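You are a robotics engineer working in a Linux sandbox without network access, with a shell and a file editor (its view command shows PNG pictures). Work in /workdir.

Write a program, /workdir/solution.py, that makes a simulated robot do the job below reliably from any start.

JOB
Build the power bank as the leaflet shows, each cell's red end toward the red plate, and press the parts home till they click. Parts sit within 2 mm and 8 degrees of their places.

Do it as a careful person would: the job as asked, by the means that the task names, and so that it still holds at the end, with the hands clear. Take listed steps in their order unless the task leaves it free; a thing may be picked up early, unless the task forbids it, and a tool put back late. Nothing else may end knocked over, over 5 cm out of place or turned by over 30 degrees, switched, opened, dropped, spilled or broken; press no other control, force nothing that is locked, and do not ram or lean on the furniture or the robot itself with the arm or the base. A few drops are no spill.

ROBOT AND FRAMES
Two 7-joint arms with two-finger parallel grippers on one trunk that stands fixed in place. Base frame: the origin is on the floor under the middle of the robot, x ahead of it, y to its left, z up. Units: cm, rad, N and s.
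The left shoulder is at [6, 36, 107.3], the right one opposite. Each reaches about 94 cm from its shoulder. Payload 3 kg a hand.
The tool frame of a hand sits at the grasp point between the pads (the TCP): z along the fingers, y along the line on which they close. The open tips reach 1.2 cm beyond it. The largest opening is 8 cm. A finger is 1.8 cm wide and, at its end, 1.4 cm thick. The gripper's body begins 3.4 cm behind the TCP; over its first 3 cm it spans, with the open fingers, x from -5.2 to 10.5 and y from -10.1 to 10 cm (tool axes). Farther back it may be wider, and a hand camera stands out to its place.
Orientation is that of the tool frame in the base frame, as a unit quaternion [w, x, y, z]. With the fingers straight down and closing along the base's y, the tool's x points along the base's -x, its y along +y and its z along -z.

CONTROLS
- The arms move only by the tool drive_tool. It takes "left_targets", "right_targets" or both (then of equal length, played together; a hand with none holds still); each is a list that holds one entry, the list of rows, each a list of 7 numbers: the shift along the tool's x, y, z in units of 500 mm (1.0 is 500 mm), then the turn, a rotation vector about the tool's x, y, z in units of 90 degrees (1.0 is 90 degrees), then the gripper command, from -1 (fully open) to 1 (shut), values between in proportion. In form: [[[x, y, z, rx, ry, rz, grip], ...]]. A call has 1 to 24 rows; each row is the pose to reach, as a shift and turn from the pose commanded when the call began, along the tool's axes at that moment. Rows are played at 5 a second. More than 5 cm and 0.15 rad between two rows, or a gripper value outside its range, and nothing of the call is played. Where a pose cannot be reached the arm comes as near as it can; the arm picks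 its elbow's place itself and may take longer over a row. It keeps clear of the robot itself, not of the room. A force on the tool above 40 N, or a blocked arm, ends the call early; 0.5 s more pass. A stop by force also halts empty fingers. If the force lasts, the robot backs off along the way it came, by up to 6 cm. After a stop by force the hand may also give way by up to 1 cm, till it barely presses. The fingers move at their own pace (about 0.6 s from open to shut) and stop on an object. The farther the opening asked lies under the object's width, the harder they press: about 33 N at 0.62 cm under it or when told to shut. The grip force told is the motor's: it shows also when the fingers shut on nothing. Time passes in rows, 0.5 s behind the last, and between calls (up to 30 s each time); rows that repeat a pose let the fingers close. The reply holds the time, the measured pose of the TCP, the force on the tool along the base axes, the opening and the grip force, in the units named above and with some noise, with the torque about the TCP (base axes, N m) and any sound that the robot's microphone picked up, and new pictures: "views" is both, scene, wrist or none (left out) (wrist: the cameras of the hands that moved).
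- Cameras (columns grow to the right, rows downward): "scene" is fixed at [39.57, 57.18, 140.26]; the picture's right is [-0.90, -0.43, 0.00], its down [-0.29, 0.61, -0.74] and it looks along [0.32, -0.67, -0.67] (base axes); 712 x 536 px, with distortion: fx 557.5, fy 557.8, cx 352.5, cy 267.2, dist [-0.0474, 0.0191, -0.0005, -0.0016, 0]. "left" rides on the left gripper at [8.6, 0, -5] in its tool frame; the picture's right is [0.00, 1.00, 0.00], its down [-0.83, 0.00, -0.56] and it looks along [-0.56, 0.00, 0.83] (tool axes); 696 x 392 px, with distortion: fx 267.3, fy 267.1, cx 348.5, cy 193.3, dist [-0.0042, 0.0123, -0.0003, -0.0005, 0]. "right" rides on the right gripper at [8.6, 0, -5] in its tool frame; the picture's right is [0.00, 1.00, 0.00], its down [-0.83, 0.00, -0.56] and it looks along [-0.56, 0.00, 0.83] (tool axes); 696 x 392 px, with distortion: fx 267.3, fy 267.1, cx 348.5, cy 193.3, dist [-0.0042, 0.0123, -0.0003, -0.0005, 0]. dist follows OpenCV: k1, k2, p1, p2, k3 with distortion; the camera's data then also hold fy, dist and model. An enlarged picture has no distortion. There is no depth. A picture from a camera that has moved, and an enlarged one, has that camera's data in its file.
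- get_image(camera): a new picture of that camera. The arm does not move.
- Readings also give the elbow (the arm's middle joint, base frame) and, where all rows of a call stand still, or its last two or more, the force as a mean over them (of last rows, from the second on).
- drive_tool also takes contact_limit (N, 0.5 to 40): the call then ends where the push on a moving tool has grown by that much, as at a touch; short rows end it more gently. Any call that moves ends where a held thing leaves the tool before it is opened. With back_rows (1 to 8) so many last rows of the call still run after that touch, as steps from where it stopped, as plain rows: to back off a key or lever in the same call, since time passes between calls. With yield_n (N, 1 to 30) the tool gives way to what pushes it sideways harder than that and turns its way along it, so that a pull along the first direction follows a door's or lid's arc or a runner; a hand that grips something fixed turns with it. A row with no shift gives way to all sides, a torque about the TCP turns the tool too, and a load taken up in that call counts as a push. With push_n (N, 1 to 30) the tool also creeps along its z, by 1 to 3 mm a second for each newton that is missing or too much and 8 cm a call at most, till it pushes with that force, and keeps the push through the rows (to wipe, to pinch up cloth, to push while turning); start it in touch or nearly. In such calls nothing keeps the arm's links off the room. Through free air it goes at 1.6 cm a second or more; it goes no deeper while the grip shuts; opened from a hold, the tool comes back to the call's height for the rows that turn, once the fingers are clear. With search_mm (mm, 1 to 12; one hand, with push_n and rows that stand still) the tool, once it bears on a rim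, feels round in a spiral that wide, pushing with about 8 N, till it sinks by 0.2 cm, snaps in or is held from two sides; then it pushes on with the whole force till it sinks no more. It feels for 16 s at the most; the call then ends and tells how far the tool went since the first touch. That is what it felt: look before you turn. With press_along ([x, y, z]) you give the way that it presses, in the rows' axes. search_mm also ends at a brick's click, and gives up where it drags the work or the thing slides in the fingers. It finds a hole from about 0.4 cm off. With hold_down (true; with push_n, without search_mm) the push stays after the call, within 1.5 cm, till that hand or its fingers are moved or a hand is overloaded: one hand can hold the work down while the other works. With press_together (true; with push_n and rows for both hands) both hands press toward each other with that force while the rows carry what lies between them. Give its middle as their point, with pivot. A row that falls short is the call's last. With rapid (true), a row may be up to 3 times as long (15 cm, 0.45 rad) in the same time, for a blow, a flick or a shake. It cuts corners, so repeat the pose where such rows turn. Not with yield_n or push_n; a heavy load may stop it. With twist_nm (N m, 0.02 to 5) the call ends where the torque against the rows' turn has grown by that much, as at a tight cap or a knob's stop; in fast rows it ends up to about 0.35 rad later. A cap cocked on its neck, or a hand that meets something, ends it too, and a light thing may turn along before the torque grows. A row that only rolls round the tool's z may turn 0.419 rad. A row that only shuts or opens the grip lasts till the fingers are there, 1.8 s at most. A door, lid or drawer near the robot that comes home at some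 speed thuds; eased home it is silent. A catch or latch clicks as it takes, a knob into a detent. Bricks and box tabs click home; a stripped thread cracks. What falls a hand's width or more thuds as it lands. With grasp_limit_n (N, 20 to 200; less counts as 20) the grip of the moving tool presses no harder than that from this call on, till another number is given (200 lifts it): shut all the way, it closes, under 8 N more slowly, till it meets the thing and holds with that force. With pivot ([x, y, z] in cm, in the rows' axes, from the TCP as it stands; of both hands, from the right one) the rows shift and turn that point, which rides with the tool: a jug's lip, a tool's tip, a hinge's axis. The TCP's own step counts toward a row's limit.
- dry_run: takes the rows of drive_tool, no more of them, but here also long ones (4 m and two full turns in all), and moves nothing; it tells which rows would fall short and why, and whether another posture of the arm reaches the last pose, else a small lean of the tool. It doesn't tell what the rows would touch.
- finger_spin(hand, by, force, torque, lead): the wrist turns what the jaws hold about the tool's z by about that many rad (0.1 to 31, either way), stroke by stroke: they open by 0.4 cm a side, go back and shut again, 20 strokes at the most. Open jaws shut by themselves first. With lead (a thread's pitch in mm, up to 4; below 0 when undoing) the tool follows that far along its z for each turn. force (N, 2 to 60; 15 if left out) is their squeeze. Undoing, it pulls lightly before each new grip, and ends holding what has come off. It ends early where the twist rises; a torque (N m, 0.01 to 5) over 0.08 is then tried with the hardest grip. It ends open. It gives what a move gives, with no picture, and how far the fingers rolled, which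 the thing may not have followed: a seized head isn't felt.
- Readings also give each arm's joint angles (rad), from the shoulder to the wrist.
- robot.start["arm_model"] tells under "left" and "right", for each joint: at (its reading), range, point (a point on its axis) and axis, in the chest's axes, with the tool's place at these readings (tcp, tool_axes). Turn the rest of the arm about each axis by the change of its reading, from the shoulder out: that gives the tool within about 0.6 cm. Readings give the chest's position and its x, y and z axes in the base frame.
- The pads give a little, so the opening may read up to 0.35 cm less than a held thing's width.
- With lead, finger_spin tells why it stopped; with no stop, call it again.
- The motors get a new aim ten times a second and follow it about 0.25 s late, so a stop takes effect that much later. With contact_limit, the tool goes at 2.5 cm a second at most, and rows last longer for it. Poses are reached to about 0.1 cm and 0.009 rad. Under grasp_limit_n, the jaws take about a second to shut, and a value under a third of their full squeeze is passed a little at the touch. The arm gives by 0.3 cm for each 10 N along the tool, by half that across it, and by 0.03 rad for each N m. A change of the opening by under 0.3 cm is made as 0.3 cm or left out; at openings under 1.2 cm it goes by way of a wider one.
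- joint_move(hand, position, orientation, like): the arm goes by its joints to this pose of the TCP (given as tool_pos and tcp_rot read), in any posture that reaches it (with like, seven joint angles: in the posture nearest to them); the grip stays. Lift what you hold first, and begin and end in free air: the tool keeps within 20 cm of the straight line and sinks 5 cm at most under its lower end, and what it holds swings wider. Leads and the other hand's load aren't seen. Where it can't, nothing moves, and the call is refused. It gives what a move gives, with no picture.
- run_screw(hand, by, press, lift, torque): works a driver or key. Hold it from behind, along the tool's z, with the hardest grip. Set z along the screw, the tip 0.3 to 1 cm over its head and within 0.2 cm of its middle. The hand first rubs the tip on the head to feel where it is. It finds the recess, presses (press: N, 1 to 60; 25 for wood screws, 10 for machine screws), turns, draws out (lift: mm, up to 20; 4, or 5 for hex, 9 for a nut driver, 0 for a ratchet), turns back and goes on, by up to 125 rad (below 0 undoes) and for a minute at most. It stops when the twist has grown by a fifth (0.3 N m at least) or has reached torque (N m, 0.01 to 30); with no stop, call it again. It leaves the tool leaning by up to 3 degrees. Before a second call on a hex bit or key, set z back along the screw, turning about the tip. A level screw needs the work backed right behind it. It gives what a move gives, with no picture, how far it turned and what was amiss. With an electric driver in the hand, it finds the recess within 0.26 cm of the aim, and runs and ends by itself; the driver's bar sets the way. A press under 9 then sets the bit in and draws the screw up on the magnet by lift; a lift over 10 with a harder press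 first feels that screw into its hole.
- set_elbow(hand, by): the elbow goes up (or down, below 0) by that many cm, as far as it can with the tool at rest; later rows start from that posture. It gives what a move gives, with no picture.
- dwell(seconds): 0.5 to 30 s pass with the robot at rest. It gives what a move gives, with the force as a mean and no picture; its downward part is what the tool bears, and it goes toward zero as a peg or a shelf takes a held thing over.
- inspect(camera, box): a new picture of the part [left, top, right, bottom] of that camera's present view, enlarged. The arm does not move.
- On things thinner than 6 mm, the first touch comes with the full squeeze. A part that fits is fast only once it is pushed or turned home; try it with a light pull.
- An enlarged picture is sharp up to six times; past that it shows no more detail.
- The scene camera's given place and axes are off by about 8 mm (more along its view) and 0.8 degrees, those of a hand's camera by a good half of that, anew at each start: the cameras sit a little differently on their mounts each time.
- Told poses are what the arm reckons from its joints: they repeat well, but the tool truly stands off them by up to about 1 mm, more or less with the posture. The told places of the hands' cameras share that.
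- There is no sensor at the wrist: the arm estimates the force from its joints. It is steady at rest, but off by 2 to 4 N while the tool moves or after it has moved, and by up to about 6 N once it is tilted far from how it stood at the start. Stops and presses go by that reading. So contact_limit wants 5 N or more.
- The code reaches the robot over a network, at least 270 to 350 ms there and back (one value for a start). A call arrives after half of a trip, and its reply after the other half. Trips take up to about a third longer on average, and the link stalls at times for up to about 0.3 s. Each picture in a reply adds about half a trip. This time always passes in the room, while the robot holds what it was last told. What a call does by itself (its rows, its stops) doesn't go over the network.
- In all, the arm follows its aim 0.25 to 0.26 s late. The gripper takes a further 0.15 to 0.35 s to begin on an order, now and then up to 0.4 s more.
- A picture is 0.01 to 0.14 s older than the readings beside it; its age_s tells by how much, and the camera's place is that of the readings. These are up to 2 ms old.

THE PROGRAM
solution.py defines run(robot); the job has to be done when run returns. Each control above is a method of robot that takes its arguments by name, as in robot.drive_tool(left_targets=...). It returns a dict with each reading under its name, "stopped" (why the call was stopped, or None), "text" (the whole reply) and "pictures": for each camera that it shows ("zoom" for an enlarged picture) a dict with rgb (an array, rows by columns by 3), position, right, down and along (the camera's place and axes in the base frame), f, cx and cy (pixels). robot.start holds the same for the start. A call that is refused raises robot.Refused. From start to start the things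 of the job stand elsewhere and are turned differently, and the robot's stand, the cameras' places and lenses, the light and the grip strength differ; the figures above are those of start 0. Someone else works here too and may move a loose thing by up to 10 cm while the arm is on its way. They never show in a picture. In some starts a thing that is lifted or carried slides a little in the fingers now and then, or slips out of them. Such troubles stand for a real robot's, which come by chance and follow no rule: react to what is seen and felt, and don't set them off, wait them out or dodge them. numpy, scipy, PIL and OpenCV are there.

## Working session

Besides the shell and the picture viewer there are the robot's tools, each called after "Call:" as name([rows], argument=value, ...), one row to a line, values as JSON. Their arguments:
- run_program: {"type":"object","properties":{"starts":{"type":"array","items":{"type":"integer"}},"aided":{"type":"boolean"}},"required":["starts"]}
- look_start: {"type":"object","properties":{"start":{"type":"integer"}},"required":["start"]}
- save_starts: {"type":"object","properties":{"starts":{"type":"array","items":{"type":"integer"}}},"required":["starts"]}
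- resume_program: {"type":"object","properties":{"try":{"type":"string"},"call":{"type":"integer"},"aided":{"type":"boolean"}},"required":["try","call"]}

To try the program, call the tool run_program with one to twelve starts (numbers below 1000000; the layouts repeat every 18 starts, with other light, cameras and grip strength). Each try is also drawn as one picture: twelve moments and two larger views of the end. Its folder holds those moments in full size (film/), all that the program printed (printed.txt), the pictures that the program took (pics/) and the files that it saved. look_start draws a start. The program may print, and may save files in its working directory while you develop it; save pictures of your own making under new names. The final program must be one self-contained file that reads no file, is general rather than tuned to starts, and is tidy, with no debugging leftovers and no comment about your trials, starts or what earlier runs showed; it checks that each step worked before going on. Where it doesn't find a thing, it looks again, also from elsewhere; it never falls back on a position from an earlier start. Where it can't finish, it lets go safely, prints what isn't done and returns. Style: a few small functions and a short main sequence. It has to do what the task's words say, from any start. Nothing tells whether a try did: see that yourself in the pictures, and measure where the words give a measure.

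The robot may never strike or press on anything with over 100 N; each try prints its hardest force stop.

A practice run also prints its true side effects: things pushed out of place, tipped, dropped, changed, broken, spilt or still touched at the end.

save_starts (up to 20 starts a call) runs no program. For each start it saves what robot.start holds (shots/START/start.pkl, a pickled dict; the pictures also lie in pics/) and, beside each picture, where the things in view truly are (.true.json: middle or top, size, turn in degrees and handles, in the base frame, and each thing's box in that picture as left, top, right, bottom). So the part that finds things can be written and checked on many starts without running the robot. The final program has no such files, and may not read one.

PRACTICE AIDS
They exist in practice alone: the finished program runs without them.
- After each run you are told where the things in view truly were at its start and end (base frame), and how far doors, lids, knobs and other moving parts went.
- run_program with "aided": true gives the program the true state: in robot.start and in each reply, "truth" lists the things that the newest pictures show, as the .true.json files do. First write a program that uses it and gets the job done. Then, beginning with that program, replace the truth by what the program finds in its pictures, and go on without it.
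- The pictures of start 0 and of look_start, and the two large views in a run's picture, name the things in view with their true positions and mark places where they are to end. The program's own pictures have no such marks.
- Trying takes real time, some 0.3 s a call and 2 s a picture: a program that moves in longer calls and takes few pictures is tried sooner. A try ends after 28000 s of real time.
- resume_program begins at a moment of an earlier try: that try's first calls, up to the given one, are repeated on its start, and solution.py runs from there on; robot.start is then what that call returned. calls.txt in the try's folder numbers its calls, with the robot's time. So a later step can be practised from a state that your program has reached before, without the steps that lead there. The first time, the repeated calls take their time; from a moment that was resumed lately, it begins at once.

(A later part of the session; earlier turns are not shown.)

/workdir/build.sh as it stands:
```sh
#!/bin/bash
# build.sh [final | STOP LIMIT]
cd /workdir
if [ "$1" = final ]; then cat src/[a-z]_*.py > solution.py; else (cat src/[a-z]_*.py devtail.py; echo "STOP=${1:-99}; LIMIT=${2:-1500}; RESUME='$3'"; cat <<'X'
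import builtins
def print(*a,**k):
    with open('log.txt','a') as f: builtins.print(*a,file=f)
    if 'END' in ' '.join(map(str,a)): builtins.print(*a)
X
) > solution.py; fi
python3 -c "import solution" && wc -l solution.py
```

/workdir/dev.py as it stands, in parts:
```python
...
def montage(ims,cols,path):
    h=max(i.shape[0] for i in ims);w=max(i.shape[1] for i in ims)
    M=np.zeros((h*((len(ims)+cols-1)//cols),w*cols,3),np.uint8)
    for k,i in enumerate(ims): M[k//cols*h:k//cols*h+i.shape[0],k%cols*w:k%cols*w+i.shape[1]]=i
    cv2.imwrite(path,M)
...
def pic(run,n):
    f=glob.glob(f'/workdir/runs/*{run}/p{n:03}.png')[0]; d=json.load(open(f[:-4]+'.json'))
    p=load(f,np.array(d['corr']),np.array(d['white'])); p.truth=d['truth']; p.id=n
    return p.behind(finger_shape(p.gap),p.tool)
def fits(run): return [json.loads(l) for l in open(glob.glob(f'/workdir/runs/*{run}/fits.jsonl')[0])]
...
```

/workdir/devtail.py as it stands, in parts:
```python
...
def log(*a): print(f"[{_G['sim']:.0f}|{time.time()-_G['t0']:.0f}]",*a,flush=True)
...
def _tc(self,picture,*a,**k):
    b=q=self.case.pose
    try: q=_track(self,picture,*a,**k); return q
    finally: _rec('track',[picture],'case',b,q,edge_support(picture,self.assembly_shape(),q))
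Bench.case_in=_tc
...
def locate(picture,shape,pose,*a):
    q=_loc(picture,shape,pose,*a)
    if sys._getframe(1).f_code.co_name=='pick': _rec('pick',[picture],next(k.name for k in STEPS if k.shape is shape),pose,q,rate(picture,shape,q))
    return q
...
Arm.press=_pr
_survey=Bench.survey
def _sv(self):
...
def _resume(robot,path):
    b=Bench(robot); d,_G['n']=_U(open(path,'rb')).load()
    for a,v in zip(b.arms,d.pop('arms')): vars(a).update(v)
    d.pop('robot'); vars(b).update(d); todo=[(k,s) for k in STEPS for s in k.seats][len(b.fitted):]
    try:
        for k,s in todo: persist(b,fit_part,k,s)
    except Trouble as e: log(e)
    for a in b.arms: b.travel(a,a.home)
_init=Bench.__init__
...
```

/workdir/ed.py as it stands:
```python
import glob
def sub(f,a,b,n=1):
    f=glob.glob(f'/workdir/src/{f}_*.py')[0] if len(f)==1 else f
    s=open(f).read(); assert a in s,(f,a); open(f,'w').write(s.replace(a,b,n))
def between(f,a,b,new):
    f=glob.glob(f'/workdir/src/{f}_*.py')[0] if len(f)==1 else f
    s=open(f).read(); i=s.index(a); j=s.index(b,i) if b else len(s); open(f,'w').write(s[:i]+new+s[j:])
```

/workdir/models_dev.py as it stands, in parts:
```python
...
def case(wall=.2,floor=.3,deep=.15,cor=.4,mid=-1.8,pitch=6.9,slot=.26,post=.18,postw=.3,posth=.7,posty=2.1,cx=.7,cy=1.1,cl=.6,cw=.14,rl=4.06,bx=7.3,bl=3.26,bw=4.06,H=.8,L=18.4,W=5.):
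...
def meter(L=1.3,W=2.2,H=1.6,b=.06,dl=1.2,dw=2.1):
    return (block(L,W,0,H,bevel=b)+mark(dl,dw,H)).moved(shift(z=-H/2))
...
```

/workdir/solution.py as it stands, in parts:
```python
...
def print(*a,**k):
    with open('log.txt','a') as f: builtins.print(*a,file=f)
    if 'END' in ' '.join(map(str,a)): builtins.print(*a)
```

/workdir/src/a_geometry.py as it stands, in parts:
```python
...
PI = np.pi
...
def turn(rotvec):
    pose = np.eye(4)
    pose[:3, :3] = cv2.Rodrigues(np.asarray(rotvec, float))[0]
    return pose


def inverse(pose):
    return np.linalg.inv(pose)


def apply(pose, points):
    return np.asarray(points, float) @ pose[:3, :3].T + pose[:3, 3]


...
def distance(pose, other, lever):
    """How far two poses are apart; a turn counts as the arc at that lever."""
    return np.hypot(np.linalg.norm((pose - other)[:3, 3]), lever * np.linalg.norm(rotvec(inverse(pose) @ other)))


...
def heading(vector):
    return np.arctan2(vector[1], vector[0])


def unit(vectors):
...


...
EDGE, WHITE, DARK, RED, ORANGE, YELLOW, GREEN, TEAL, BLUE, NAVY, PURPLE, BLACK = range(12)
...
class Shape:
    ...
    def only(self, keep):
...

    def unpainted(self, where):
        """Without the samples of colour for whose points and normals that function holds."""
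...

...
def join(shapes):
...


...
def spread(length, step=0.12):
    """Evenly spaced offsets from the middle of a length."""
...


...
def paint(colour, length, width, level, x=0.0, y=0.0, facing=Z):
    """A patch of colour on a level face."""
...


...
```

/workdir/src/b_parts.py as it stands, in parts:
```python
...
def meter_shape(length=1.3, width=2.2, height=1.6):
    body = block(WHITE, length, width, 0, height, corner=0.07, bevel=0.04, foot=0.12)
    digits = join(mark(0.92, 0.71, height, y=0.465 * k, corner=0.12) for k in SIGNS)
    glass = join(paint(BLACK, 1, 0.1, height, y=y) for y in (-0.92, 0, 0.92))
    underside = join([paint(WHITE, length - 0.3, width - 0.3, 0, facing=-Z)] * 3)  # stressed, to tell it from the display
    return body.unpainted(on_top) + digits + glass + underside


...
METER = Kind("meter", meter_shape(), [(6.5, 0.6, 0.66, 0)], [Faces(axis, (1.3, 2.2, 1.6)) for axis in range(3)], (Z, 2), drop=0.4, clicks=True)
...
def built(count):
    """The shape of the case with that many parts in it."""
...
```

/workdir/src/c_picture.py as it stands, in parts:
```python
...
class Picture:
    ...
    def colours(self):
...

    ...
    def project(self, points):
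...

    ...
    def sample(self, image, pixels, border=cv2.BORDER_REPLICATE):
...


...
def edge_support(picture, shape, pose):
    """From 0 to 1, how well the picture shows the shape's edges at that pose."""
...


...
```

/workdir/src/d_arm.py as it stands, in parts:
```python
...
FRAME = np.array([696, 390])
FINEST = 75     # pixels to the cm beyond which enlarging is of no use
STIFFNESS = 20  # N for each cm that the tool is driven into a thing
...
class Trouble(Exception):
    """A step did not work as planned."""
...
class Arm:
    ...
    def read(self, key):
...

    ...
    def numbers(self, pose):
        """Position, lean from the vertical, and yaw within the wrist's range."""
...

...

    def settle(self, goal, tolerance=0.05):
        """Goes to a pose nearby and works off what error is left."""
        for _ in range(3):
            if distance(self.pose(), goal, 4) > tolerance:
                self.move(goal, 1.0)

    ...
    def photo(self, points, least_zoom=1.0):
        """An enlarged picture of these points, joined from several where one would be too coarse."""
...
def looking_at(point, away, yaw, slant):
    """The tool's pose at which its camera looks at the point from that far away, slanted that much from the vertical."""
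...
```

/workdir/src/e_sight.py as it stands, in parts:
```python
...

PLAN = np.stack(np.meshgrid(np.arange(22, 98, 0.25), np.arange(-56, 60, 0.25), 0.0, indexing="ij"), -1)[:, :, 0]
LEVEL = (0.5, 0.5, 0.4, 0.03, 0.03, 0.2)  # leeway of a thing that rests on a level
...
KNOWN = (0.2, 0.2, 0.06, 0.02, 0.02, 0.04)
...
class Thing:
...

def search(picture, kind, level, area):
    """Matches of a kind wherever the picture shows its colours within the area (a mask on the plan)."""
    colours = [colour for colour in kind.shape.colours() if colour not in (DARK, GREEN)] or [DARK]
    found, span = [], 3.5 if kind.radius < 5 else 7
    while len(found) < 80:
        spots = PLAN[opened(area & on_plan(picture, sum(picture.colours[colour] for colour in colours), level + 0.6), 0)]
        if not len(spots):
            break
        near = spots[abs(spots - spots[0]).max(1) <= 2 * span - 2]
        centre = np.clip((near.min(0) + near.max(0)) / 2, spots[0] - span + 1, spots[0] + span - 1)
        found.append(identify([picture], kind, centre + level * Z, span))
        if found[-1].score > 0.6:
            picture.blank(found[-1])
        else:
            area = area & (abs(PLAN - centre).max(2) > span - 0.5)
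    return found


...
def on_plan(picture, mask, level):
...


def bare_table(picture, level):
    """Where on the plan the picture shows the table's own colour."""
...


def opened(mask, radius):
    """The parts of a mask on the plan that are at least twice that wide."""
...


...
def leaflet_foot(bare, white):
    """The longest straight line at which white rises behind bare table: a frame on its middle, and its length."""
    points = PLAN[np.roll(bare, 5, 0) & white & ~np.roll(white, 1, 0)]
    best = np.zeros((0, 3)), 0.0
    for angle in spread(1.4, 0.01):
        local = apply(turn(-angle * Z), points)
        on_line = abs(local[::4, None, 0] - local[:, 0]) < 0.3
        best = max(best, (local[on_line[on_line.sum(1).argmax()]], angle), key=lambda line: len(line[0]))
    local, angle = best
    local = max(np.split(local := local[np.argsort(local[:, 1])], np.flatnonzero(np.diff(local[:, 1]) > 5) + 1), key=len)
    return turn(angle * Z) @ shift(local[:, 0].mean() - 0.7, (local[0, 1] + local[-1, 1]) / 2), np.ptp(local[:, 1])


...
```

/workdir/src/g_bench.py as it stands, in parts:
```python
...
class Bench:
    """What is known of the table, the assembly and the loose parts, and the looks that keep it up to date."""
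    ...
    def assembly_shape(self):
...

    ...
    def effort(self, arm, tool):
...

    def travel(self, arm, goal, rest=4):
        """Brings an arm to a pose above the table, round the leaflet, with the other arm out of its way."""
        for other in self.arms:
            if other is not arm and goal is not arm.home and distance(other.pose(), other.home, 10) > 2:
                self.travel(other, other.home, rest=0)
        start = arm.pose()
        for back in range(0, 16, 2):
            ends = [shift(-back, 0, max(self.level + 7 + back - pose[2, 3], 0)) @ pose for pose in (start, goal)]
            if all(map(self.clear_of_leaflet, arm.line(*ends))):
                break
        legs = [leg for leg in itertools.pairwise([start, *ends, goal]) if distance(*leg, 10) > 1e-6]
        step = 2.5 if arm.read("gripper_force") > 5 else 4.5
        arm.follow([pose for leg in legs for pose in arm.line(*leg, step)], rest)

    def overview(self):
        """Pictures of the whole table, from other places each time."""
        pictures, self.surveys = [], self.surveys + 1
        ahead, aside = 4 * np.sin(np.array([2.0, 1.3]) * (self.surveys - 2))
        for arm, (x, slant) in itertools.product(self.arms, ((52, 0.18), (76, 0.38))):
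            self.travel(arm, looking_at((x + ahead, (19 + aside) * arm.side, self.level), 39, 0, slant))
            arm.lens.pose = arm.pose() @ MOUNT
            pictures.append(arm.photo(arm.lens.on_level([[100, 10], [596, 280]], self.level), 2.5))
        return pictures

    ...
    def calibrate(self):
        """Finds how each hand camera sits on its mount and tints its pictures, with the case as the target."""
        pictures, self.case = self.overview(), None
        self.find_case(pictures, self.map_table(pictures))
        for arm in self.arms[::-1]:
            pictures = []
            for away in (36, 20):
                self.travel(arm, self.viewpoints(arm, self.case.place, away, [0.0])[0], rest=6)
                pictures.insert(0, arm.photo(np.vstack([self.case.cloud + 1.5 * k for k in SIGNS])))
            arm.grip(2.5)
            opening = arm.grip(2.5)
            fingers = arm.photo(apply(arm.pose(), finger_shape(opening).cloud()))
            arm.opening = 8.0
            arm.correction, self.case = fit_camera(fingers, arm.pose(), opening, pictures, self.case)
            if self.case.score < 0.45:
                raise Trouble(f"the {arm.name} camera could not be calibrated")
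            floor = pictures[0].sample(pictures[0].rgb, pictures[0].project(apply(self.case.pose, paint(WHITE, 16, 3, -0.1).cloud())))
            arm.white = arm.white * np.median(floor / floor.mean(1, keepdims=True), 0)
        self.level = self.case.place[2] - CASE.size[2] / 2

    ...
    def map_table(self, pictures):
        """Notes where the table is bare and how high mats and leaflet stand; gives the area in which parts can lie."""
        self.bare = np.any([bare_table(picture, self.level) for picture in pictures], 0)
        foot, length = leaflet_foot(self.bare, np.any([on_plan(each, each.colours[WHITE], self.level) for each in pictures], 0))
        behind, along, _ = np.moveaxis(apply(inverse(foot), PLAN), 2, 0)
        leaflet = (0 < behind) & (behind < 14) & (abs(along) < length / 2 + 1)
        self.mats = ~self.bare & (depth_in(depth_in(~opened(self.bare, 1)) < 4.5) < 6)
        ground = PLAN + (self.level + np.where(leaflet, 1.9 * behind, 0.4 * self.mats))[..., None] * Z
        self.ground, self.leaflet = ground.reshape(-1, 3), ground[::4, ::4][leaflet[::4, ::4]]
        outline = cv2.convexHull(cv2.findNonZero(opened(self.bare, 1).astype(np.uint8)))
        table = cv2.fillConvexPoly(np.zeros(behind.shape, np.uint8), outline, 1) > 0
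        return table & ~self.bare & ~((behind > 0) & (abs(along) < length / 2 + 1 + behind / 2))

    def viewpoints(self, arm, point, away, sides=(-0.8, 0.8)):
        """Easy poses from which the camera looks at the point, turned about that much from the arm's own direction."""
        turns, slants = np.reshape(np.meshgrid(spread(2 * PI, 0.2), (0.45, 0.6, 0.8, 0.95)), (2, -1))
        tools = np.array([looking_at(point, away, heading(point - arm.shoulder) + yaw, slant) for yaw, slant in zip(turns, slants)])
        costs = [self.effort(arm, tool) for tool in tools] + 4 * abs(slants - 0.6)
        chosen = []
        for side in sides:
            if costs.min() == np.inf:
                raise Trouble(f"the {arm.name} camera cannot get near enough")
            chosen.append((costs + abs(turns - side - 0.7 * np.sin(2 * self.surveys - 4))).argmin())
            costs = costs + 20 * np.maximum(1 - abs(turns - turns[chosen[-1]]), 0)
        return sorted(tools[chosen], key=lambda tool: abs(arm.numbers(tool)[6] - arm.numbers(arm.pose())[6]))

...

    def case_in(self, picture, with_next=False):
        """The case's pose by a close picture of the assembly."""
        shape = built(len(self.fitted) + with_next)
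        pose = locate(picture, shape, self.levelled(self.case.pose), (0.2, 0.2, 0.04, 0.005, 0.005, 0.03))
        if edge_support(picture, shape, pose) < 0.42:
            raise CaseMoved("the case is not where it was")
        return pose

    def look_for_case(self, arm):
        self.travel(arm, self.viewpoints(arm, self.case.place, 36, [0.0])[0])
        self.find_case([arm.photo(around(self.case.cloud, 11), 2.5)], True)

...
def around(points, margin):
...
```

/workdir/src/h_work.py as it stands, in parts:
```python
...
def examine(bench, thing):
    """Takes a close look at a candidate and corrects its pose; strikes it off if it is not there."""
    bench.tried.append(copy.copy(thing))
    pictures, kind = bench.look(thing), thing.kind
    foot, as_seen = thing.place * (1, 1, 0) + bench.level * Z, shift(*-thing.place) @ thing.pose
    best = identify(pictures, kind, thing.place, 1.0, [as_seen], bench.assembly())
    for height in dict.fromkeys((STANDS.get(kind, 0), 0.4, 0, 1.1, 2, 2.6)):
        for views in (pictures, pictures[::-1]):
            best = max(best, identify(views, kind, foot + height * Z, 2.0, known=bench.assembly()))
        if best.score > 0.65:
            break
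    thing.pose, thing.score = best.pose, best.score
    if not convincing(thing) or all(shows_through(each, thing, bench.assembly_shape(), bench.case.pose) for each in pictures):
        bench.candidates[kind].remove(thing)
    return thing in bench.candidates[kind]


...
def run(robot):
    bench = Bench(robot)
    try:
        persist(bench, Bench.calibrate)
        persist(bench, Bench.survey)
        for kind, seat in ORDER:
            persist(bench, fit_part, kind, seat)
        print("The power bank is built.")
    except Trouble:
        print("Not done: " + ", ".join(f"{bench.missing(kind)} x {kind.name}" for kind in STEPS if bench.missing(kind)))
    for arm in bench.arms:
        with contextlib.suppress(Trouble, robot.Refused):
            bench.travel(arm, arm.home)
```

View /workdir/pics/p1.png

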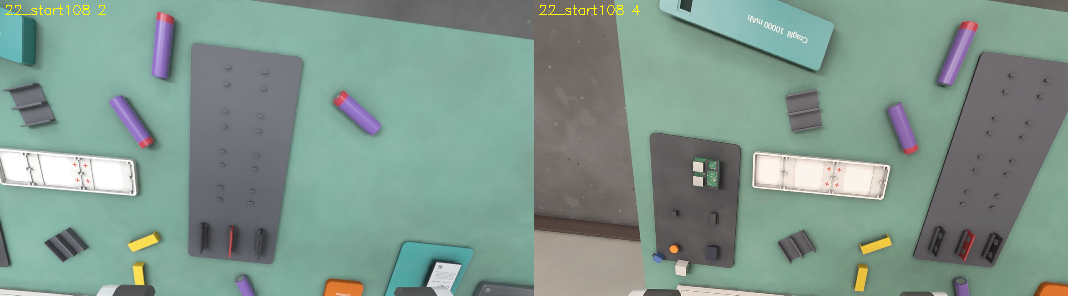

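```bash
cd /workdir && cat > e8.py <<'EOF'
from ed import *
sub('b','''    underside = join([paint(WHITE, length - 0.3, width - 0.3, 0, facing=-Z)] * 3)  # stressed, to tell it from the display
    return body.unpainted(on_top) + digits + glass + underside
''','''    return body.unpainted(on_top) + digits + glass
''')
sub('e','''def search(''','''def right_way_round(pictures, meter):
    """The meter's pose or the reversed one, by whether the end that is seen best bears the digits."""
    picture, pose = max(itertools.product(pictures, (meter.pose, meter.pose @ turn(PI * Y))),
                        key=lambda view: unit(view[0].pose[:3, 3] - meter.place) @ view[1][:3, 2])
    digits = METER.shape.only(METER.shape.samples[:, 13] < 0)
    return pose if edge_support(picture, digits, locate(picture, METER.shape, pose, KNOWN)) > 0.25 else pose @ turn(PI * Y)


def search(''')
sub('h','''    thing.pose, thing.score = best.pose, best.score
''','''    thing.pose, thing.score = right_way_round(pictures, best) if kind is METER else best.pose, best.score
''')
sub('e','''    """The longest straight line at which white rises behind bare table: a frame on its middle, and its length."""
    points = PLAN[np.roll(bare, 5, 0) & white & ~np.roll(white, 1, 0)]
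''','''    """The longest straight line at which the bare table ends at something white: a frame on its middle, and its length."""
    goes_on = np.any([np.roll(opened(bare, 0.5), -rows, 0) for rows in range(8, 32, 2)], 0)
    points = np.vstack([PLAN[np.roll(bare, 5, 0) & white & ~np.roll(white, 1, 0) & ~goes_on], PLAN[-1, -1]])
''')
sub('g','((52, 0.18), (76, 0.38))','((52, 0.18), (78, 0.36))')
sub('d','''    def settle(self''','''    def wound_up(self):
        """Whether the elbow has strayed so far that joints may come to their ends."""
        return abs(self.read("joint angles")[[0, 2, 4]]).max() > 1.3

    def unwind(self):
        """Takes the easy posture again, with the tool where it is."""
        with contextlib.suppress(self.robot.Refused):
            self.reply = self.robot.joint_move(hand=self.name, position=self.read("tool_pos").tolist(),
                                               orientation=self.read("tcp_rot").tolist(), like=EASY_POSTURE)

    def settle(self''')
sub('d','''FINEST = 75 ''','''EASY_POSTURE = [0, -0.3, 0, 2.4, 0, 1, 0]
FINEST = 75 ''')
between('g','    def travel(','        start = arm.pose()','''    def park(self, arm):
        if distance(arm.pose(), arm.home, 10) > 2:
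            self.cross(arm, arm.home, rest=0)
        if arm.wound_up():
            arm.unwind()

    def travel(self, arm, goal, rest=4):
        """Brings an arm to a pose, with the other arm out of its way."""
        for each in self.arms:
            if each is not arm or arm.wound_up() and arm.read("gripper_force") < 5:
                self.park(each)
        self.cross(arm, goal, rest)

    def cross(self, arm, goal, rest):
        """Moves an arm to a pose by a way that leads over the parts and round the leaflet."""
''')
between('g','    def viewpoints(','    def case_in','''    def viewpoints(self, arms, point, away, sides=(-0.8, 0.8)):
        """The first of the arms that can look at the point, and easy poses for it, turned about that much from its own direction."""
        turns, slants = np.reshape(np.meshgrid(spread(2 * PI, 0.2), (0.45, 0.6, 0.8, 0.95)), (2, -1))
        for least, arm in itertools.product((25, 1), arms):
            tools = np.array([looking_at(point, away, heading(point - arm.shoulder) + yaw, slant) for yaw, slant in zip(turns, slants)])
            costs, chosen = [self.effort(arm, tool) for tool in tools] + 4 * abs(slants - 0.6), []
            if np.isfinite(costs).sum() > least:
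                for side in sides:
                    chosen.append((costs + abs(turns - side - 0.7 * np.sin(2 * self.surveys - 4))).argmin())
                    costs = costs + 20 * np.maximum(1 - abs(turns - turns[chosen[-1]]), 0)
                return [(arm, tool) for tool in sorted(tools[chosen], key=lambda tool: abs(arm.numbers(tool)[6] - arm.numbers(arm.pose())[6]))]
        raise Trouble("no camera can get near enough")

    def look(self, thing):
        """Two close pictures of a thing from different sides."""
        arms = sorted(self.arms, key=lambda arm: np.linalg.norm(thing.place - arm.shoulder) + 0.3 * distance(arm.pose(), thing.pose, 0))
        pictures = []
        for arm, tool in self.viewpoints(arms, thing.place, 16 + thing.kind.radius / 2):
            arm.opening = 8.0
            self.travel(arm, tool)
            pictures.append(arm.photo(around(thing.cloud, 2.5)))
        return pictures

''')
sub('g','self.travel(arm, self.viewpoints(arm, self.case.place, away, [0.0])[0], rest=6)','self.travel(*self.viewpoints([arm], self.case.place, away, [0.0])[0], rest=6)')
sub('g','self.travel(arm, self.viewpoints(arm, self.case.place, 36, [0.0])[0])','self.travel(*self.viewpoints([arm], self.case.place, 36, [0.0])[0])')
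sub('h','bench.travel(arm, arm.home)','bench.park(arm)')
sub('devtail.py','b.travel(a,a.home)','b.park(a)')
sub('devtail.py','edge_support(picture,self.assembly_shape(),q))','edge_support(picture,built(len(self.fitted)+bool(k)),q))')
sub('devtail.py','_survey=Bench.survey','''_unw=Arm.unwind
def _uw(self):
    q=self.read('joint angles'); _unw(self); log('  unwind',self.name,q,self.read('joint angles'))
Arm.unwind=_uw
_survey=Bench.survey''')
EOF
python3 e8.py; cat > t1.py <<'EOF'
from dev import *
from multiprocessing import Pool
def one(a):
    run,f=a; m=Thing(METER,np.array(f['pose'])); P=[pic(run,n) for n in f['pics']]
    p,pose=max(itertools.product(P,(m.pose,m.pose@turn(PI*Y))),key=lambda v:unit(v[0].pose[:3,3]-m.place)@v[1][:3,2])
    right_way_round(P,m)
    return edge_support(p,METER.shape.only(METER.shape.samples[:,13]<0),locate(p,METER.shape,pose,KNOWN))
def leaf(r):
    b=Bench.__new__(Bench); b.level=74; run=r.split('/')[-1][1:]
    b.map_table([pic(run,n) for n in(1,2,3,4)]); return f"{run[8:]}:{b.leaflet[:,0].min(initial=99):.0f}/{np.ptp(b.leaflet[:,1]) if len(b.leaflet) else 0:.0f}"
RR=sorted(glob.glob('runs/02[02]_*')+glob.glob('runs/019_*'))
J=[(run,f) for r in RR for run in [r.split('/')[-1][1:]] for f in fits(run) if f['tag'][:4]=='exam' and f['kind']=='meter' and f['score']>.55]
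with Pool(2) as p: print(np.sort(p.map(one,J)).round(2)[:40]); print(*p.map(leaf,RR))
EOF
python3 t1.py; ./build.sh 99 4500
```

```text
[0.   0.   0.   0.   0.   0.   0.   0.   0.01 0.02 0.02 0.05 0.18 0.19 0.2  0.2  0.21 0.21 0.25 0.26 0.28 0.29 0.29 0.35 0.45 0.52 0.54 0.56 0.57 0.58 0.59 0.59 0.59
 0.6  0.61 0.61 0.62 0.64 0.64 0.65]
43:43/14 48:83/43 72:88/27 78:76/42 80:68/44 85:88/30 100:76/45 101:86/51 104:83/36 105:88/44 78:76/42 85:88/43 91:83/36 92:85/34 93:71/44 94:66/45 95:81/17 99:81/35 101:86/51 104:82/37 105:88/21 107:51/14 108:89/23 91:84/35
1643 solution.py
```

```bash
cd /workdir && cat > t2.py <<'EOF'
from dev import *
ims=[]
for run in('19_start43','22_start107','20_start95','22_start108'):
    P=[pic(run,n) for n in(1,2,3,4)]
    bare=np.any([bare_table(p,74) for p in P],0); w=np.any([on_plan(p,p.colours[WHITE],74) for p in P],0)
    ims.append(cv2.resize((np.dstack([w,bare,w])*255).astype(np.uint8),None,fx=.55,fy=.55,interpolation=cv2.INTER_AREA))
montage(ims,4,'pics/p1.png')
EOF
python3 t2.py; sed -i 's/    return edge_support(p,METER.*/    q=locate(p,METER.shape,pose,KNOWN); u=np.stack(np.meshgrid(spread(.8,.03),spread(1.6,.03),.8),-1).reshape(-1,3); g=p.sample(p.rgb,p.project(apply(q,u))).mean(1); return np.percentile(g,15)\/np.percentile(g,90)/; s/; print(\*p.map(leaf,RR))//; s/round(2)\[:40\]/round(2)[::-1][:34]/' t1.py; python3 t1.py
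```

```text
[0.99 0.99 0.98 0.98 0.97 0.97 0.97 0.96 0.96 0.95 0.95 0.95 0.95 0.94 0.94 0.93 0.92 0.92 0.91 0.91 0.9  0.9  0.88 0.31 0.31 0.3  0.3  0.28 0.28 0.28 0.27 0.27 0.26
 0.25]
```

View /workdir/pics/p1.png

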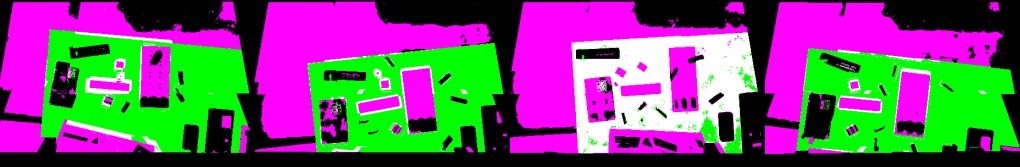

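```bash
cd /workdir && cat > e9.py <<'EOF'
from ed import *
between('e','    digits = METER.shape.only','def search(','''    face = np.stack(np.meshgrid(spread(0.8, 0.03), spread(1.6, 0.03), METER.size[2] / 2), -1).reshape(-1, 3)
    shades = picture.sample(picture.rgb, picture.project(apply(locate(picture, METER.shape, pose, KNOWN), face))).mean(1)
    return pose if np.percentile(shades, 15) < 0.6 * np.percentile(shades, 90) else pose @ turn(PI * Y)


''')
sub('e','''    goes_on = np.any([np.roll(opened(bare, 0.5), -rows, 0) for rows in range(8, 32, 2)], 0)
''','''    goes_on = np.mean([np.roll(bare, -rows, 0) for rows in range(8, 48, 2)], 0) > 0.35
''')
sub('e','''local[-1, 1]) / 2), np.ptp(local[:, 1])''','''local[-1, 1]) / 2), np.ptp(local[:, 1])''')
sub('g','(78, 0.36)','(84, 0.2)')
sub('g','''        behind, along, _ = np.moveaxis(apply(inverse(foot), PLAN), 2, 0)
''','''        behind, along, _ = np.moveaxis(apply(inverse(foot), PLAN), 2, 0) * (length > 20)  # a shorter line is a mat's edge
''')
sub('e','np.arange(22, 98, 0.25)','np.arange(22, 102, 0.25)')
EOF
python3 e9.py; sed -i 's/with Pool(2) as p: .*/with Pool(2) as p: p.map(one,J[:4]); print(*p.map(leaf,RR))/' t1.py; python3 t1.py; ./build.sh 99 4500
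```

```text
43:76/36 48:83/43 72:88/27 78:75/45 80:67/51 85:88/30 100:76/45 101:86/53 104:82/38 105:88/46 78:75/45 85:88/43 91:84/33 92:84/40 93:71/44 94:66/46 95:81/24 99:81/42 101:86/53 104:82/38 105:88/22 107:99/0 108:89/23 91:83/36
1644 solution.py
```

Call:
resume_program(try="022_start105", call=1, aided=true)

```text
start 105: the program ran to its end; ended at 96 s after 68 calls; force stops 0; side effects: none; picture: runs/023_start105/film.png
truly, at the start (base frame, cm): power bank case middle [67.3, 0.5, 75.2], turned -93.0 degrees; minus plate middle [76.6, 23.7, 76.1], turned -93.0 degrees; plus plate middle [76.3, 19.5, 76.1], turned -93.0 degrees; minus plate middle [76.1, 15.3, 76.1], turned -93.0 degrees; cell cradle middle [81.5, 1.1, 75.3], turned -43.0 degrees; lithium cell middle [65.5, 33.5, 75.7], turned 28.0 degrees; lithium cell middle [55.2, 15.8, 76.1], turned 111.0 degrees; cell cradle middle [57.9, 4.9, 75.3], turned 133.0 degrees; lithium cell middle [53.0, 25.7, 76.1], turned -47.0 degrees; lithium cell middle [50.3, 7.5, 75.7], turned 41.0 degrees; control board middle [66.6, -17.0, 76.4], turned -84.0 degrees; cell clamp middle [74.6, 6.8, 75.3], turned -119.0 degrees; cell clamp middle [74.4, -6.5, 75.3], turned 173.0 degrees; charge meter middle [69.6, 14.5, 75.8], turned -111.0 degrees; switch block middle [55.9, 8.2, 75.3], turned 178.0 degrees; power bank lid middle [52.7, -10.4, 75.7], turned -102.0 degrees
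truly, at the end (base frame, cm): power bank case middle [67.3, 0.5, 75.2], turned -93.0 degrees; minus plate middle [76.6, 23.7, 76.1], turned -93.0 degrees; plus plate middle [76.3, 19.5, 76.1], turned -93.0 degrees; minus plate middle [76.1, 15.3, 76.1], turned -93.0 degrees; cell cradle middle [81.5, 1.1, 75.3], turned -43.0 degrees; lithium cell middle [65.5, 33.5, 75.7], turned 28.0 degrees; lithium cell middle [55.2, 15.8, 76.1], turned 111.0 degrees; cell cradle middle [57.9, 4.9, 75.3], turned 133.0 degrees; lithium cell middle [53.0, 25.7, 76.1], turned -47.0 degrees; lithium cell middle [50.3, 7.5, 75.7], turned 41.0 degrees; control board middle [66.6, -17.0, 76.4], turned -84.0 degrees; cell clamp middle [74.6, 6.8, 75.3], turned -119.0 degrees; cell clamp middle [74.4, -6.5, 75.3], turned 173.0 degrees; charge meter middle [69.6, 14.5, 75.8], turned -111.0 degrees; switch block middle [55.9, 8.2, 75.3], turned 178.0 degrees; power bank lid middle [52.7, -10.4, 75.7], turned -102.0 degrees
[96|66] END fitted 0 MB 167
```

```bash
cd /workdir; ls runs | tail -5; cat runs/023_start105/log.txt | head -80
```

```text
022_start105
022_start107
022_start108
022_start91
023_start105
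[12|9]    REPLY 9 None {'left hand out of reach, approached as far as the arm can': 'row 7 (row 7: the arm is stretched; short by 3.3 cm and 0.0 rad)'} []
Trying again: the left arm fell short
[23|17]    REPLY 17 None {'left hand out of reach, approached as far as the arm can': 'row 6 (row 6: the arm is stretched; short by 1.6 cm and 0.0 rad)'} []
Trying again: the left arm fell short
[34|25]    REPLY 25 None {'left hand out of reach, approached as far as the arm can': 'row 6 (row 6: the arm is stretched; short by 4.5 cm and 0.0 rad)'} []
Trying again: the left arm fell short
[45|32]    REPLY 33 None {'left hand out of reach, approached as far as the arm can': 'row 7 (row 7: the arm is stretched; short by 2.5 cm and 0.0 rad)'} []
Trying again: the left arm fell short
[57|40]    REPLY 41 None {'left hand out of reach, approached as far as the arm can': 'row 6 (row 6: the arm is stretched; short by 1.1 cm and 0.0 rad)'} []
Trying again: the left arm fell short
[67|47]    REPLY 49 None {'left hand out of reach, approached as far as the arm can': 'row 5 (row 5: the arm is stretched; short by 2.1 cm and 0.0 rad)'} []
Trying again: the left arm fell short
[78|55]    REPLY 57 None {'left hand out of reach, approached as far as the arm can': 'row 7 (row 7: the arm is stretched; short by 3.6 cm and 0.0 rad)'} []
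Trying again: the left arm fell short
[89|63]    REPLY 65 None {'left hand out of reach, approached as far as the arm can': 'row 7 (row 7: the arm is stretched; short by 3.0 cm and 0.0 rad)'} []
Trying again: the left arm fell short
Not done: 2 x cradle, 2 x minus plate, 1 x plus plate, 4 x cell, 2 x clamp, 1 x board, 1 x switch, 1 x meter, 1 x lid, 1 x button, 1 x window
[96|66] END fitted 0 MB 167
```

```bash
cd /workdir; wc -l src/*.py devtail.py; cat build.sh; cat src/g_bench.py
```

```text
  216 src/a_geometry.py
  154 src/b_parts.py
  247 src/c_picture.py
  157 src/d_arm.py
  163 src/e_sight.py
  129 src/f_plan.py
  212 src/g_bench.py
  236 src/h_work.py
  125 devtail.py
 1639 total
#!/bin/bash
# build.sh [final | STOP LIMIT]
cd /workdir
if [ "$1" = final ]; then cat src/[a-z]_*.py > solution.py; else (cat src/[a-z]_*.py devtail.py; echo "STOP=${1:-99}; LIMIT=${2:-1500}; RESUME='$3'"; cat <<'X'
import builtins
def print(*a,**k):
    with open('log.txt','a') as f: builtins.print(*a,file=f)
    if 'END' in ' '.join(map(str,a)): builtins.print(*a)
X
) > solution.py; fi
python3 -c "import solution" && wc -l solution.py


# ---------------------------------------------------------------- the bench

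class Bench:
    """What is known of the table, the assembly and the loose parts, and the looks that keep it up to date."""

    def __init__(self, robot):
        self.robot, self.arms = robot, [Arm(robot, "left", 1), Arm(robot, "right", -1)]
        self.level, self.surveys = 74.0, 0  # a usual table's height, till it is measured
        self.case, self.fitted, self.candidates, self.racked, self.tried = None, [], {}, [], []
        self.bare, self.mats, self.ground, self.leaflet = None, None, None, np.zeros((0, 3))

    def assembly(self):
        return [self.case] + [Thing(kind, self.case.pose @ seat) for kind, seat in self.fitted]

    def assembly_shape(self):
        return built(len(self.fitted))

    def missing(self, kind):
        return len(kind.seats) - sum(each is kind for each, _ in self.fitted)

    def clicked(self):
        """Whether a click was heard since the last part was fitted."""
        return any(arm.clicks for arm in self.arms)

    def note_fitted(self, thing, seat):
        self.candidates[thing.kind].remove(thing)
        self.fitted.append((thing.kind, seat))
        for arm in self.arms:
            arm.clicks = 0

    def loose(self):
        return [thing for kind, things in self.candidates.items() for thing in things[:self.missing(kind)]]

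    def obstacles(self, thing):
        """Points that the hand has to keep clear of when it moves the thing; for a flat one it may touch the ground."""
        others = [other.cloud for other in self.assembly() + self.loose() if other is not thing]
        return np.vstack([self.ground - 0.2 * thing.flat * Z] + others)

    def free_spots(self, thing):
        """Up to three places on bare table where both arms have room to work."""
        room = depth_in(self.bare)
        for other in self.assembly() + self.loose():
            for point in other.cloud[::97] if other is not thing else []:
                room = np.minimum(room, np.linalg.norm((PLAN - point)[..., :2], axis=2))
        merit = np.where(room > thing.kind.radius + 1, np.minimum(room, 6) - 0.12 * np.linalg.norm(PLAN - (54, 0, 0), axis=2), -np.inf)
        spots = []
        while len(spots) < 3 and merit.max() > -np.inf:
            spots.append(PLAN[divmod(merit.argmax(), merit.shape[1])])
            merit[np.linalg.norm(PLAN - spots[-1], axis=2) < 10] = -np.inf
        return [spot + self.level * Z for spot in spots]

    def clear_of_leaflet(self, tool):
        return hand_gaps(apply(inverse(tool), self.leaflet), 8).min(initial=1) > 0.1

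    def effort(self, arm, tool):
        return arm.strain(tool) if self.clear_of_leaflet(tool) else np.inf

    def park(self, arm):
        if distance(arm.pose(), arm.home, 10) > 2:
            self.cross(arm, arm.home, rest=0)
        if arm.wound_up():
            arm.unwind()

    def travel(self, arm, goal, rest=4):
        """Brings an arm to a pose, with the other arm out of its way."""
        for each in self.arms:
            if each is not arm or arm.wound_up() and arm.read("gripper_force") < 5:
                self.park(each)
        self.cross(arm, goal, rest)

    def cross(self, arm, goal, rest):
        """Moves an arm to a pose by a way that leads over the parts and round the leaflet."""
        start = arm.pose()
        for back in range(0, 16, 2):
            ends = [shift(-back, 0, max(self.level + 7 + back - pose[2, 3], 0)) @ pose for pose in (start, goal)]
            if all(map(self.clear_of_leaflet, arm.line(*ends))):
                break
        legs = [leg for leg in itertools.pairwise([start, *ends, goal]) if distance(*leg, 10) > 1e-6]
        step = 2.5 if arm.read("gripper_force") > 5 else 4.5
        arm.follow([pose for leg in legs for pose in arm.line(*leg, step)], rest)

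    def overview(self):
        """Pictures of the whole table, from other places each time."""
        pictures, self.surveys = [], self.surveys + 1
        ahead, aside = 4 * np.sin(np.array([2.0, 1.3]) * (self.surveys - 2))
        for arm, (x, slant) in itertools.product(self.arms, ((52, 0.18), (84, 0.2))):
            self.travel(arm, looking_at((x + ahead, (19 + aside) * arm.side, self.level), 39, 0, slant))
            arm.lens.pose = arm.pose() @ MOUNT
            pictures.append(arm.photo(arm.lens.on_level([[100, 10], [596, 280]], self.level), 2.5))
        return pictures

    def find_case(self, pictures, area):
        """Finds the case with what is fitted so far, and maybe the next part: where it was, else near there."""
        if self.case:
            pictures = sorted(pictures, key=lambda picture: -picture.shows(around(self.case.cloud, 8)).mean())[:2]
            area = area & (np.linalg.norm((PLAN - self.case.place)[..., :2], axis=2) < 12)
        for count in (len(self.fitted), len(self.fitted) + 1):
            kind = Kind("assembly", built(count), [], [])
            rise = shift(z=(kind.size[2] - CASE.size[2]) / 2)
            found = distinct([match([picture], kind, self.case.pose @ rise, LEVEL) for picture in pictures if self.case], 0.55)
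            if found := found or distinct(thing for each in pictures for thing in search(each.fresh(), kind, self.level, area)):
                self.case = Thing(CASE, self.levelled(found[0].pose), found[0].score)
                return
        if not self.case:
            raise Trouble("the case was not found")

    def calibrate(self):
        """Finds how each hand camera sits on its mount and tints its pictures, with the case as the target."""
        pictures, self.case = self.overview(), None
        self.find_case(pictures, self.map_table(pictures))
        for arm in self.arms[::-1]:
            pictures = []
            for away in (36, 20):
                self.travel(*self.viewpoints([arm], self.case.place, away, [0.0])[0], rest=6)
                pictures.insert(0, arm.photo(np.vstack([self.case.cloud + 1.5 * k for k in SIGNS])))
            arm.grip(2.5)
            opening = arm.grip(2.5)
            fingers = arm.photo(apply(arm.pose(), finger_shape(opening).cloud()))
            arm.opening = 8.0
            arm.correction, self.case = fit_camera(fingers, arm.pose(), opening, pictures, self.case)
            if self.case.score < 0.45:
                raise Trouble(f"the {arm.name} camera could not be calibrated")
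            floor = pictures[0].sample(pictures[0].rgb, pictures[0].project(apply(self.case.pose, paint(WHITE, 16, 3, -0.1).cloud())))
            arm.white = arm.white * np.median(floor / floor.mean(1, keepdims=True), 0)
        self.level = self.case.place[2] - CASE.size[2] / 2

    def survey(self):
        """Maps the table and finds the assembly and all parts that are still to be fitted."""
        pictures = self.overview()
        area = self.map_table(pictures)
        self.find_case(pictures, area)
        for picture, thing in itertools.product(pictures, self.assembly()[1:]):
            picture.blank(thing)
        for rack in [] if self.racked else self.find(RACK, pictures, area)[:1]:
            self.racked = [Thing(kind, rack.pose @ shift(x)) for kind, x in ((MINUS, -4.2), (PLUS, 0), (MINUS, 4.2))]
        for kind in sorted(filter(self.missing, STEPS), key=lambda kind: -kind.radius):
            self.candidates[kind] = self.find(kind, pictures, area)

    def find(self, kind, pictures, area):
        """Candidates for a kind of part, the likeliest first; less likely places are searched only while too few are found."""
        found = [self.weighed(Thing(kind, thing.pose, 0.8)) for thing in self.racked if thing.kind is kind]
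        on_case = (abs(apply(inverse(self.case.pose), PLAN))[..., :2] < CASE.size[:2] / 2 + 0.5).all(2)
        usual, crowded = STANDS.get(kind, 0), self.mats | on_case
        passes = [(~crowded, usual, 0, 0.75), (crowded, usual, 0.1, 0.75), (area, 0.5 * (not usual), 0.1, 0.6), (on_case, 2.2, 0.15, 0.6)]
        for part, height, handicap, good in passes:
            if len(distinct(found, good)) < max(self.missing(kind), 1):
                found += [self.weighed(thing, handicap) for each in pictures for thing in search(each, kind, self.level + height, area & part)]
        return distinct(found, 0.3)

    def weighed(self, thing, handicap=0.0):
        """The candidate with a lower score if it lies within a larger part, or where one has been tried before."""
        within = any(other.score > 0.6 and other.kind.radius > thing.kind.radius and other.spans(thing.place) for other in self.loose())
        tries = sum(other.kind is thing.kind and np.linalg.norm(other.place - thing.place) < 1 for other in self.tried)
        return Thing(thing.kind, thing.pose, 0.3 + (thing.score - handicap - 0.22 * within - 0.3) / (1 + tries))

    def map_table(self, pictures):
        """Notes where the table is bare and how high mats and leaflet stand; gives the area in which parts can lie."""
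        self.bare = np.any([bare_table(picture, self.level) for picture in pictures], 0)
        foot, length = leaflet_foot(self.bare, np.any([on_plan(each, each.colours[WHITE], self.level) for each in pictures], 0))
        behind, along, _ = np.moveaxis(apply(inverse(foot), PLAN), 2, 0) * (length > 20)  # a shorter line is a mat's edge
        leaflet = (0 < behind) & (behind < 14) & (abs(along) < length / 2 + 1)
        self.mats = ~self.bare & (depth_in(depth_in(~opened(self.bare, 1)) < 4.5) < 6)
        ground = PLAN + (self.level + np.where(leaflet, 1.9 * behind, 0.4 * self.mats))[..., None] * Z
        self.ground, self.leaflet = ground.reshape(-1, 3), ground[::4, ::4][leaflet[::4, ::4]]
        outline = cv2.convexHull(cv2.findNonZero(opened(self.bare, 1).astype(np.uint8)))
        table = cv2.fillConvexPoly(np.zeros(behind.shape, np.uint8), outline, 1) > 0
        return table & ~self.bare & ~((behind > 0) & (abs(along) < length / 2 + 1 + behind / 2))

    def viewpoints(self, arms, point, away, sides=(-0.8, 0.8)):
        """The first of the arms that can look at the point, and easy poses for it, turned about that much from its own direction."""
        turns, slants = np.reshape(np.meshgrid(spread(2 * PI, 0.2), (0.45, 0.6, 0.8, 0.95)), (2, -1))
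        for least, arm in itertools.product((25, 1), arms):
            tools = np.array([looking_at(point, away, heading(point - arm.shoulder) + yaw, slant) for yaw, slant in zip(turns, slants)])
            costs, chosen = [self.effort(arm, tool) for tool in tools] + 4 * abs(slants - 0.6), []
            if np.isfinite(costs).sum() > least:
                for side in sides:
                    chosen.append((costs + abs(turns - side - 0.7 * np.sin(2 * self.surveys - 4))).argmin())
                    costs = costs + 20 * np.maximum(1 - abs(turns - turns[chosen[-1]]), 0)
                return [(arm, tool) for tool in sorted(tools[chosen], key=lambda tool: abs(arm.numbers(tool)[6] - arm.numbers(arm.pose())[6]))]
        raise Trouble("no camera can get near enough")

    def look(self, thing):
        """Two close pictures of a thing from different sides."""
        arms = sorted(self.arms, key=lambda arm: np.linalg.norm(thing.place - arm.shoulder) + 0.3 * distance(arm.pose(), thing.pose, 0))
        pictures = []
        for arm, tool in self.viewpoints(arms, thing.place, 16 + thing.kind.radius / 2):
            arm.opening = 8.0
            self.travel(arm, tool)
            pictures.append(arm.photo(around(thing.cloud, 2.5)))
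        return pictures

    def case_in(self, picture, with_next=False):
        """The case's pose by a close picture of the assembly."""
        shape = built(len(self.fitted) + with_next)
        pose = locate(picture, shape, self.levelled(self.case.pose), (0.2, 0.2, 0.04, 0.005, 0.005, 0.03))
        if edge_support(picture, shape, pose) < 0.42:
            raise CaseMoved("the case is not where it was")
        return pose

    def look_for_case(self, arm):
        self.travel(*self.viewpoints([arm], self.case.place, 36, [0.0])[0])
        self.find_case([arm.photo(around(self.case.cloud, 11), 2.5)], True)

    def levelled(self, pose):
        """The nearest pose at which the case stands on the table."""
        return shift(*pose[:2, 3], self.level + CASE.size[2] / 2) @ turn(heading(pose[:3, 0]) * Z)


def around(points, margin):
    return np.vstack([points[::7] + margin * k * axis for k in SIGNS for axis in (X, Y)])
```

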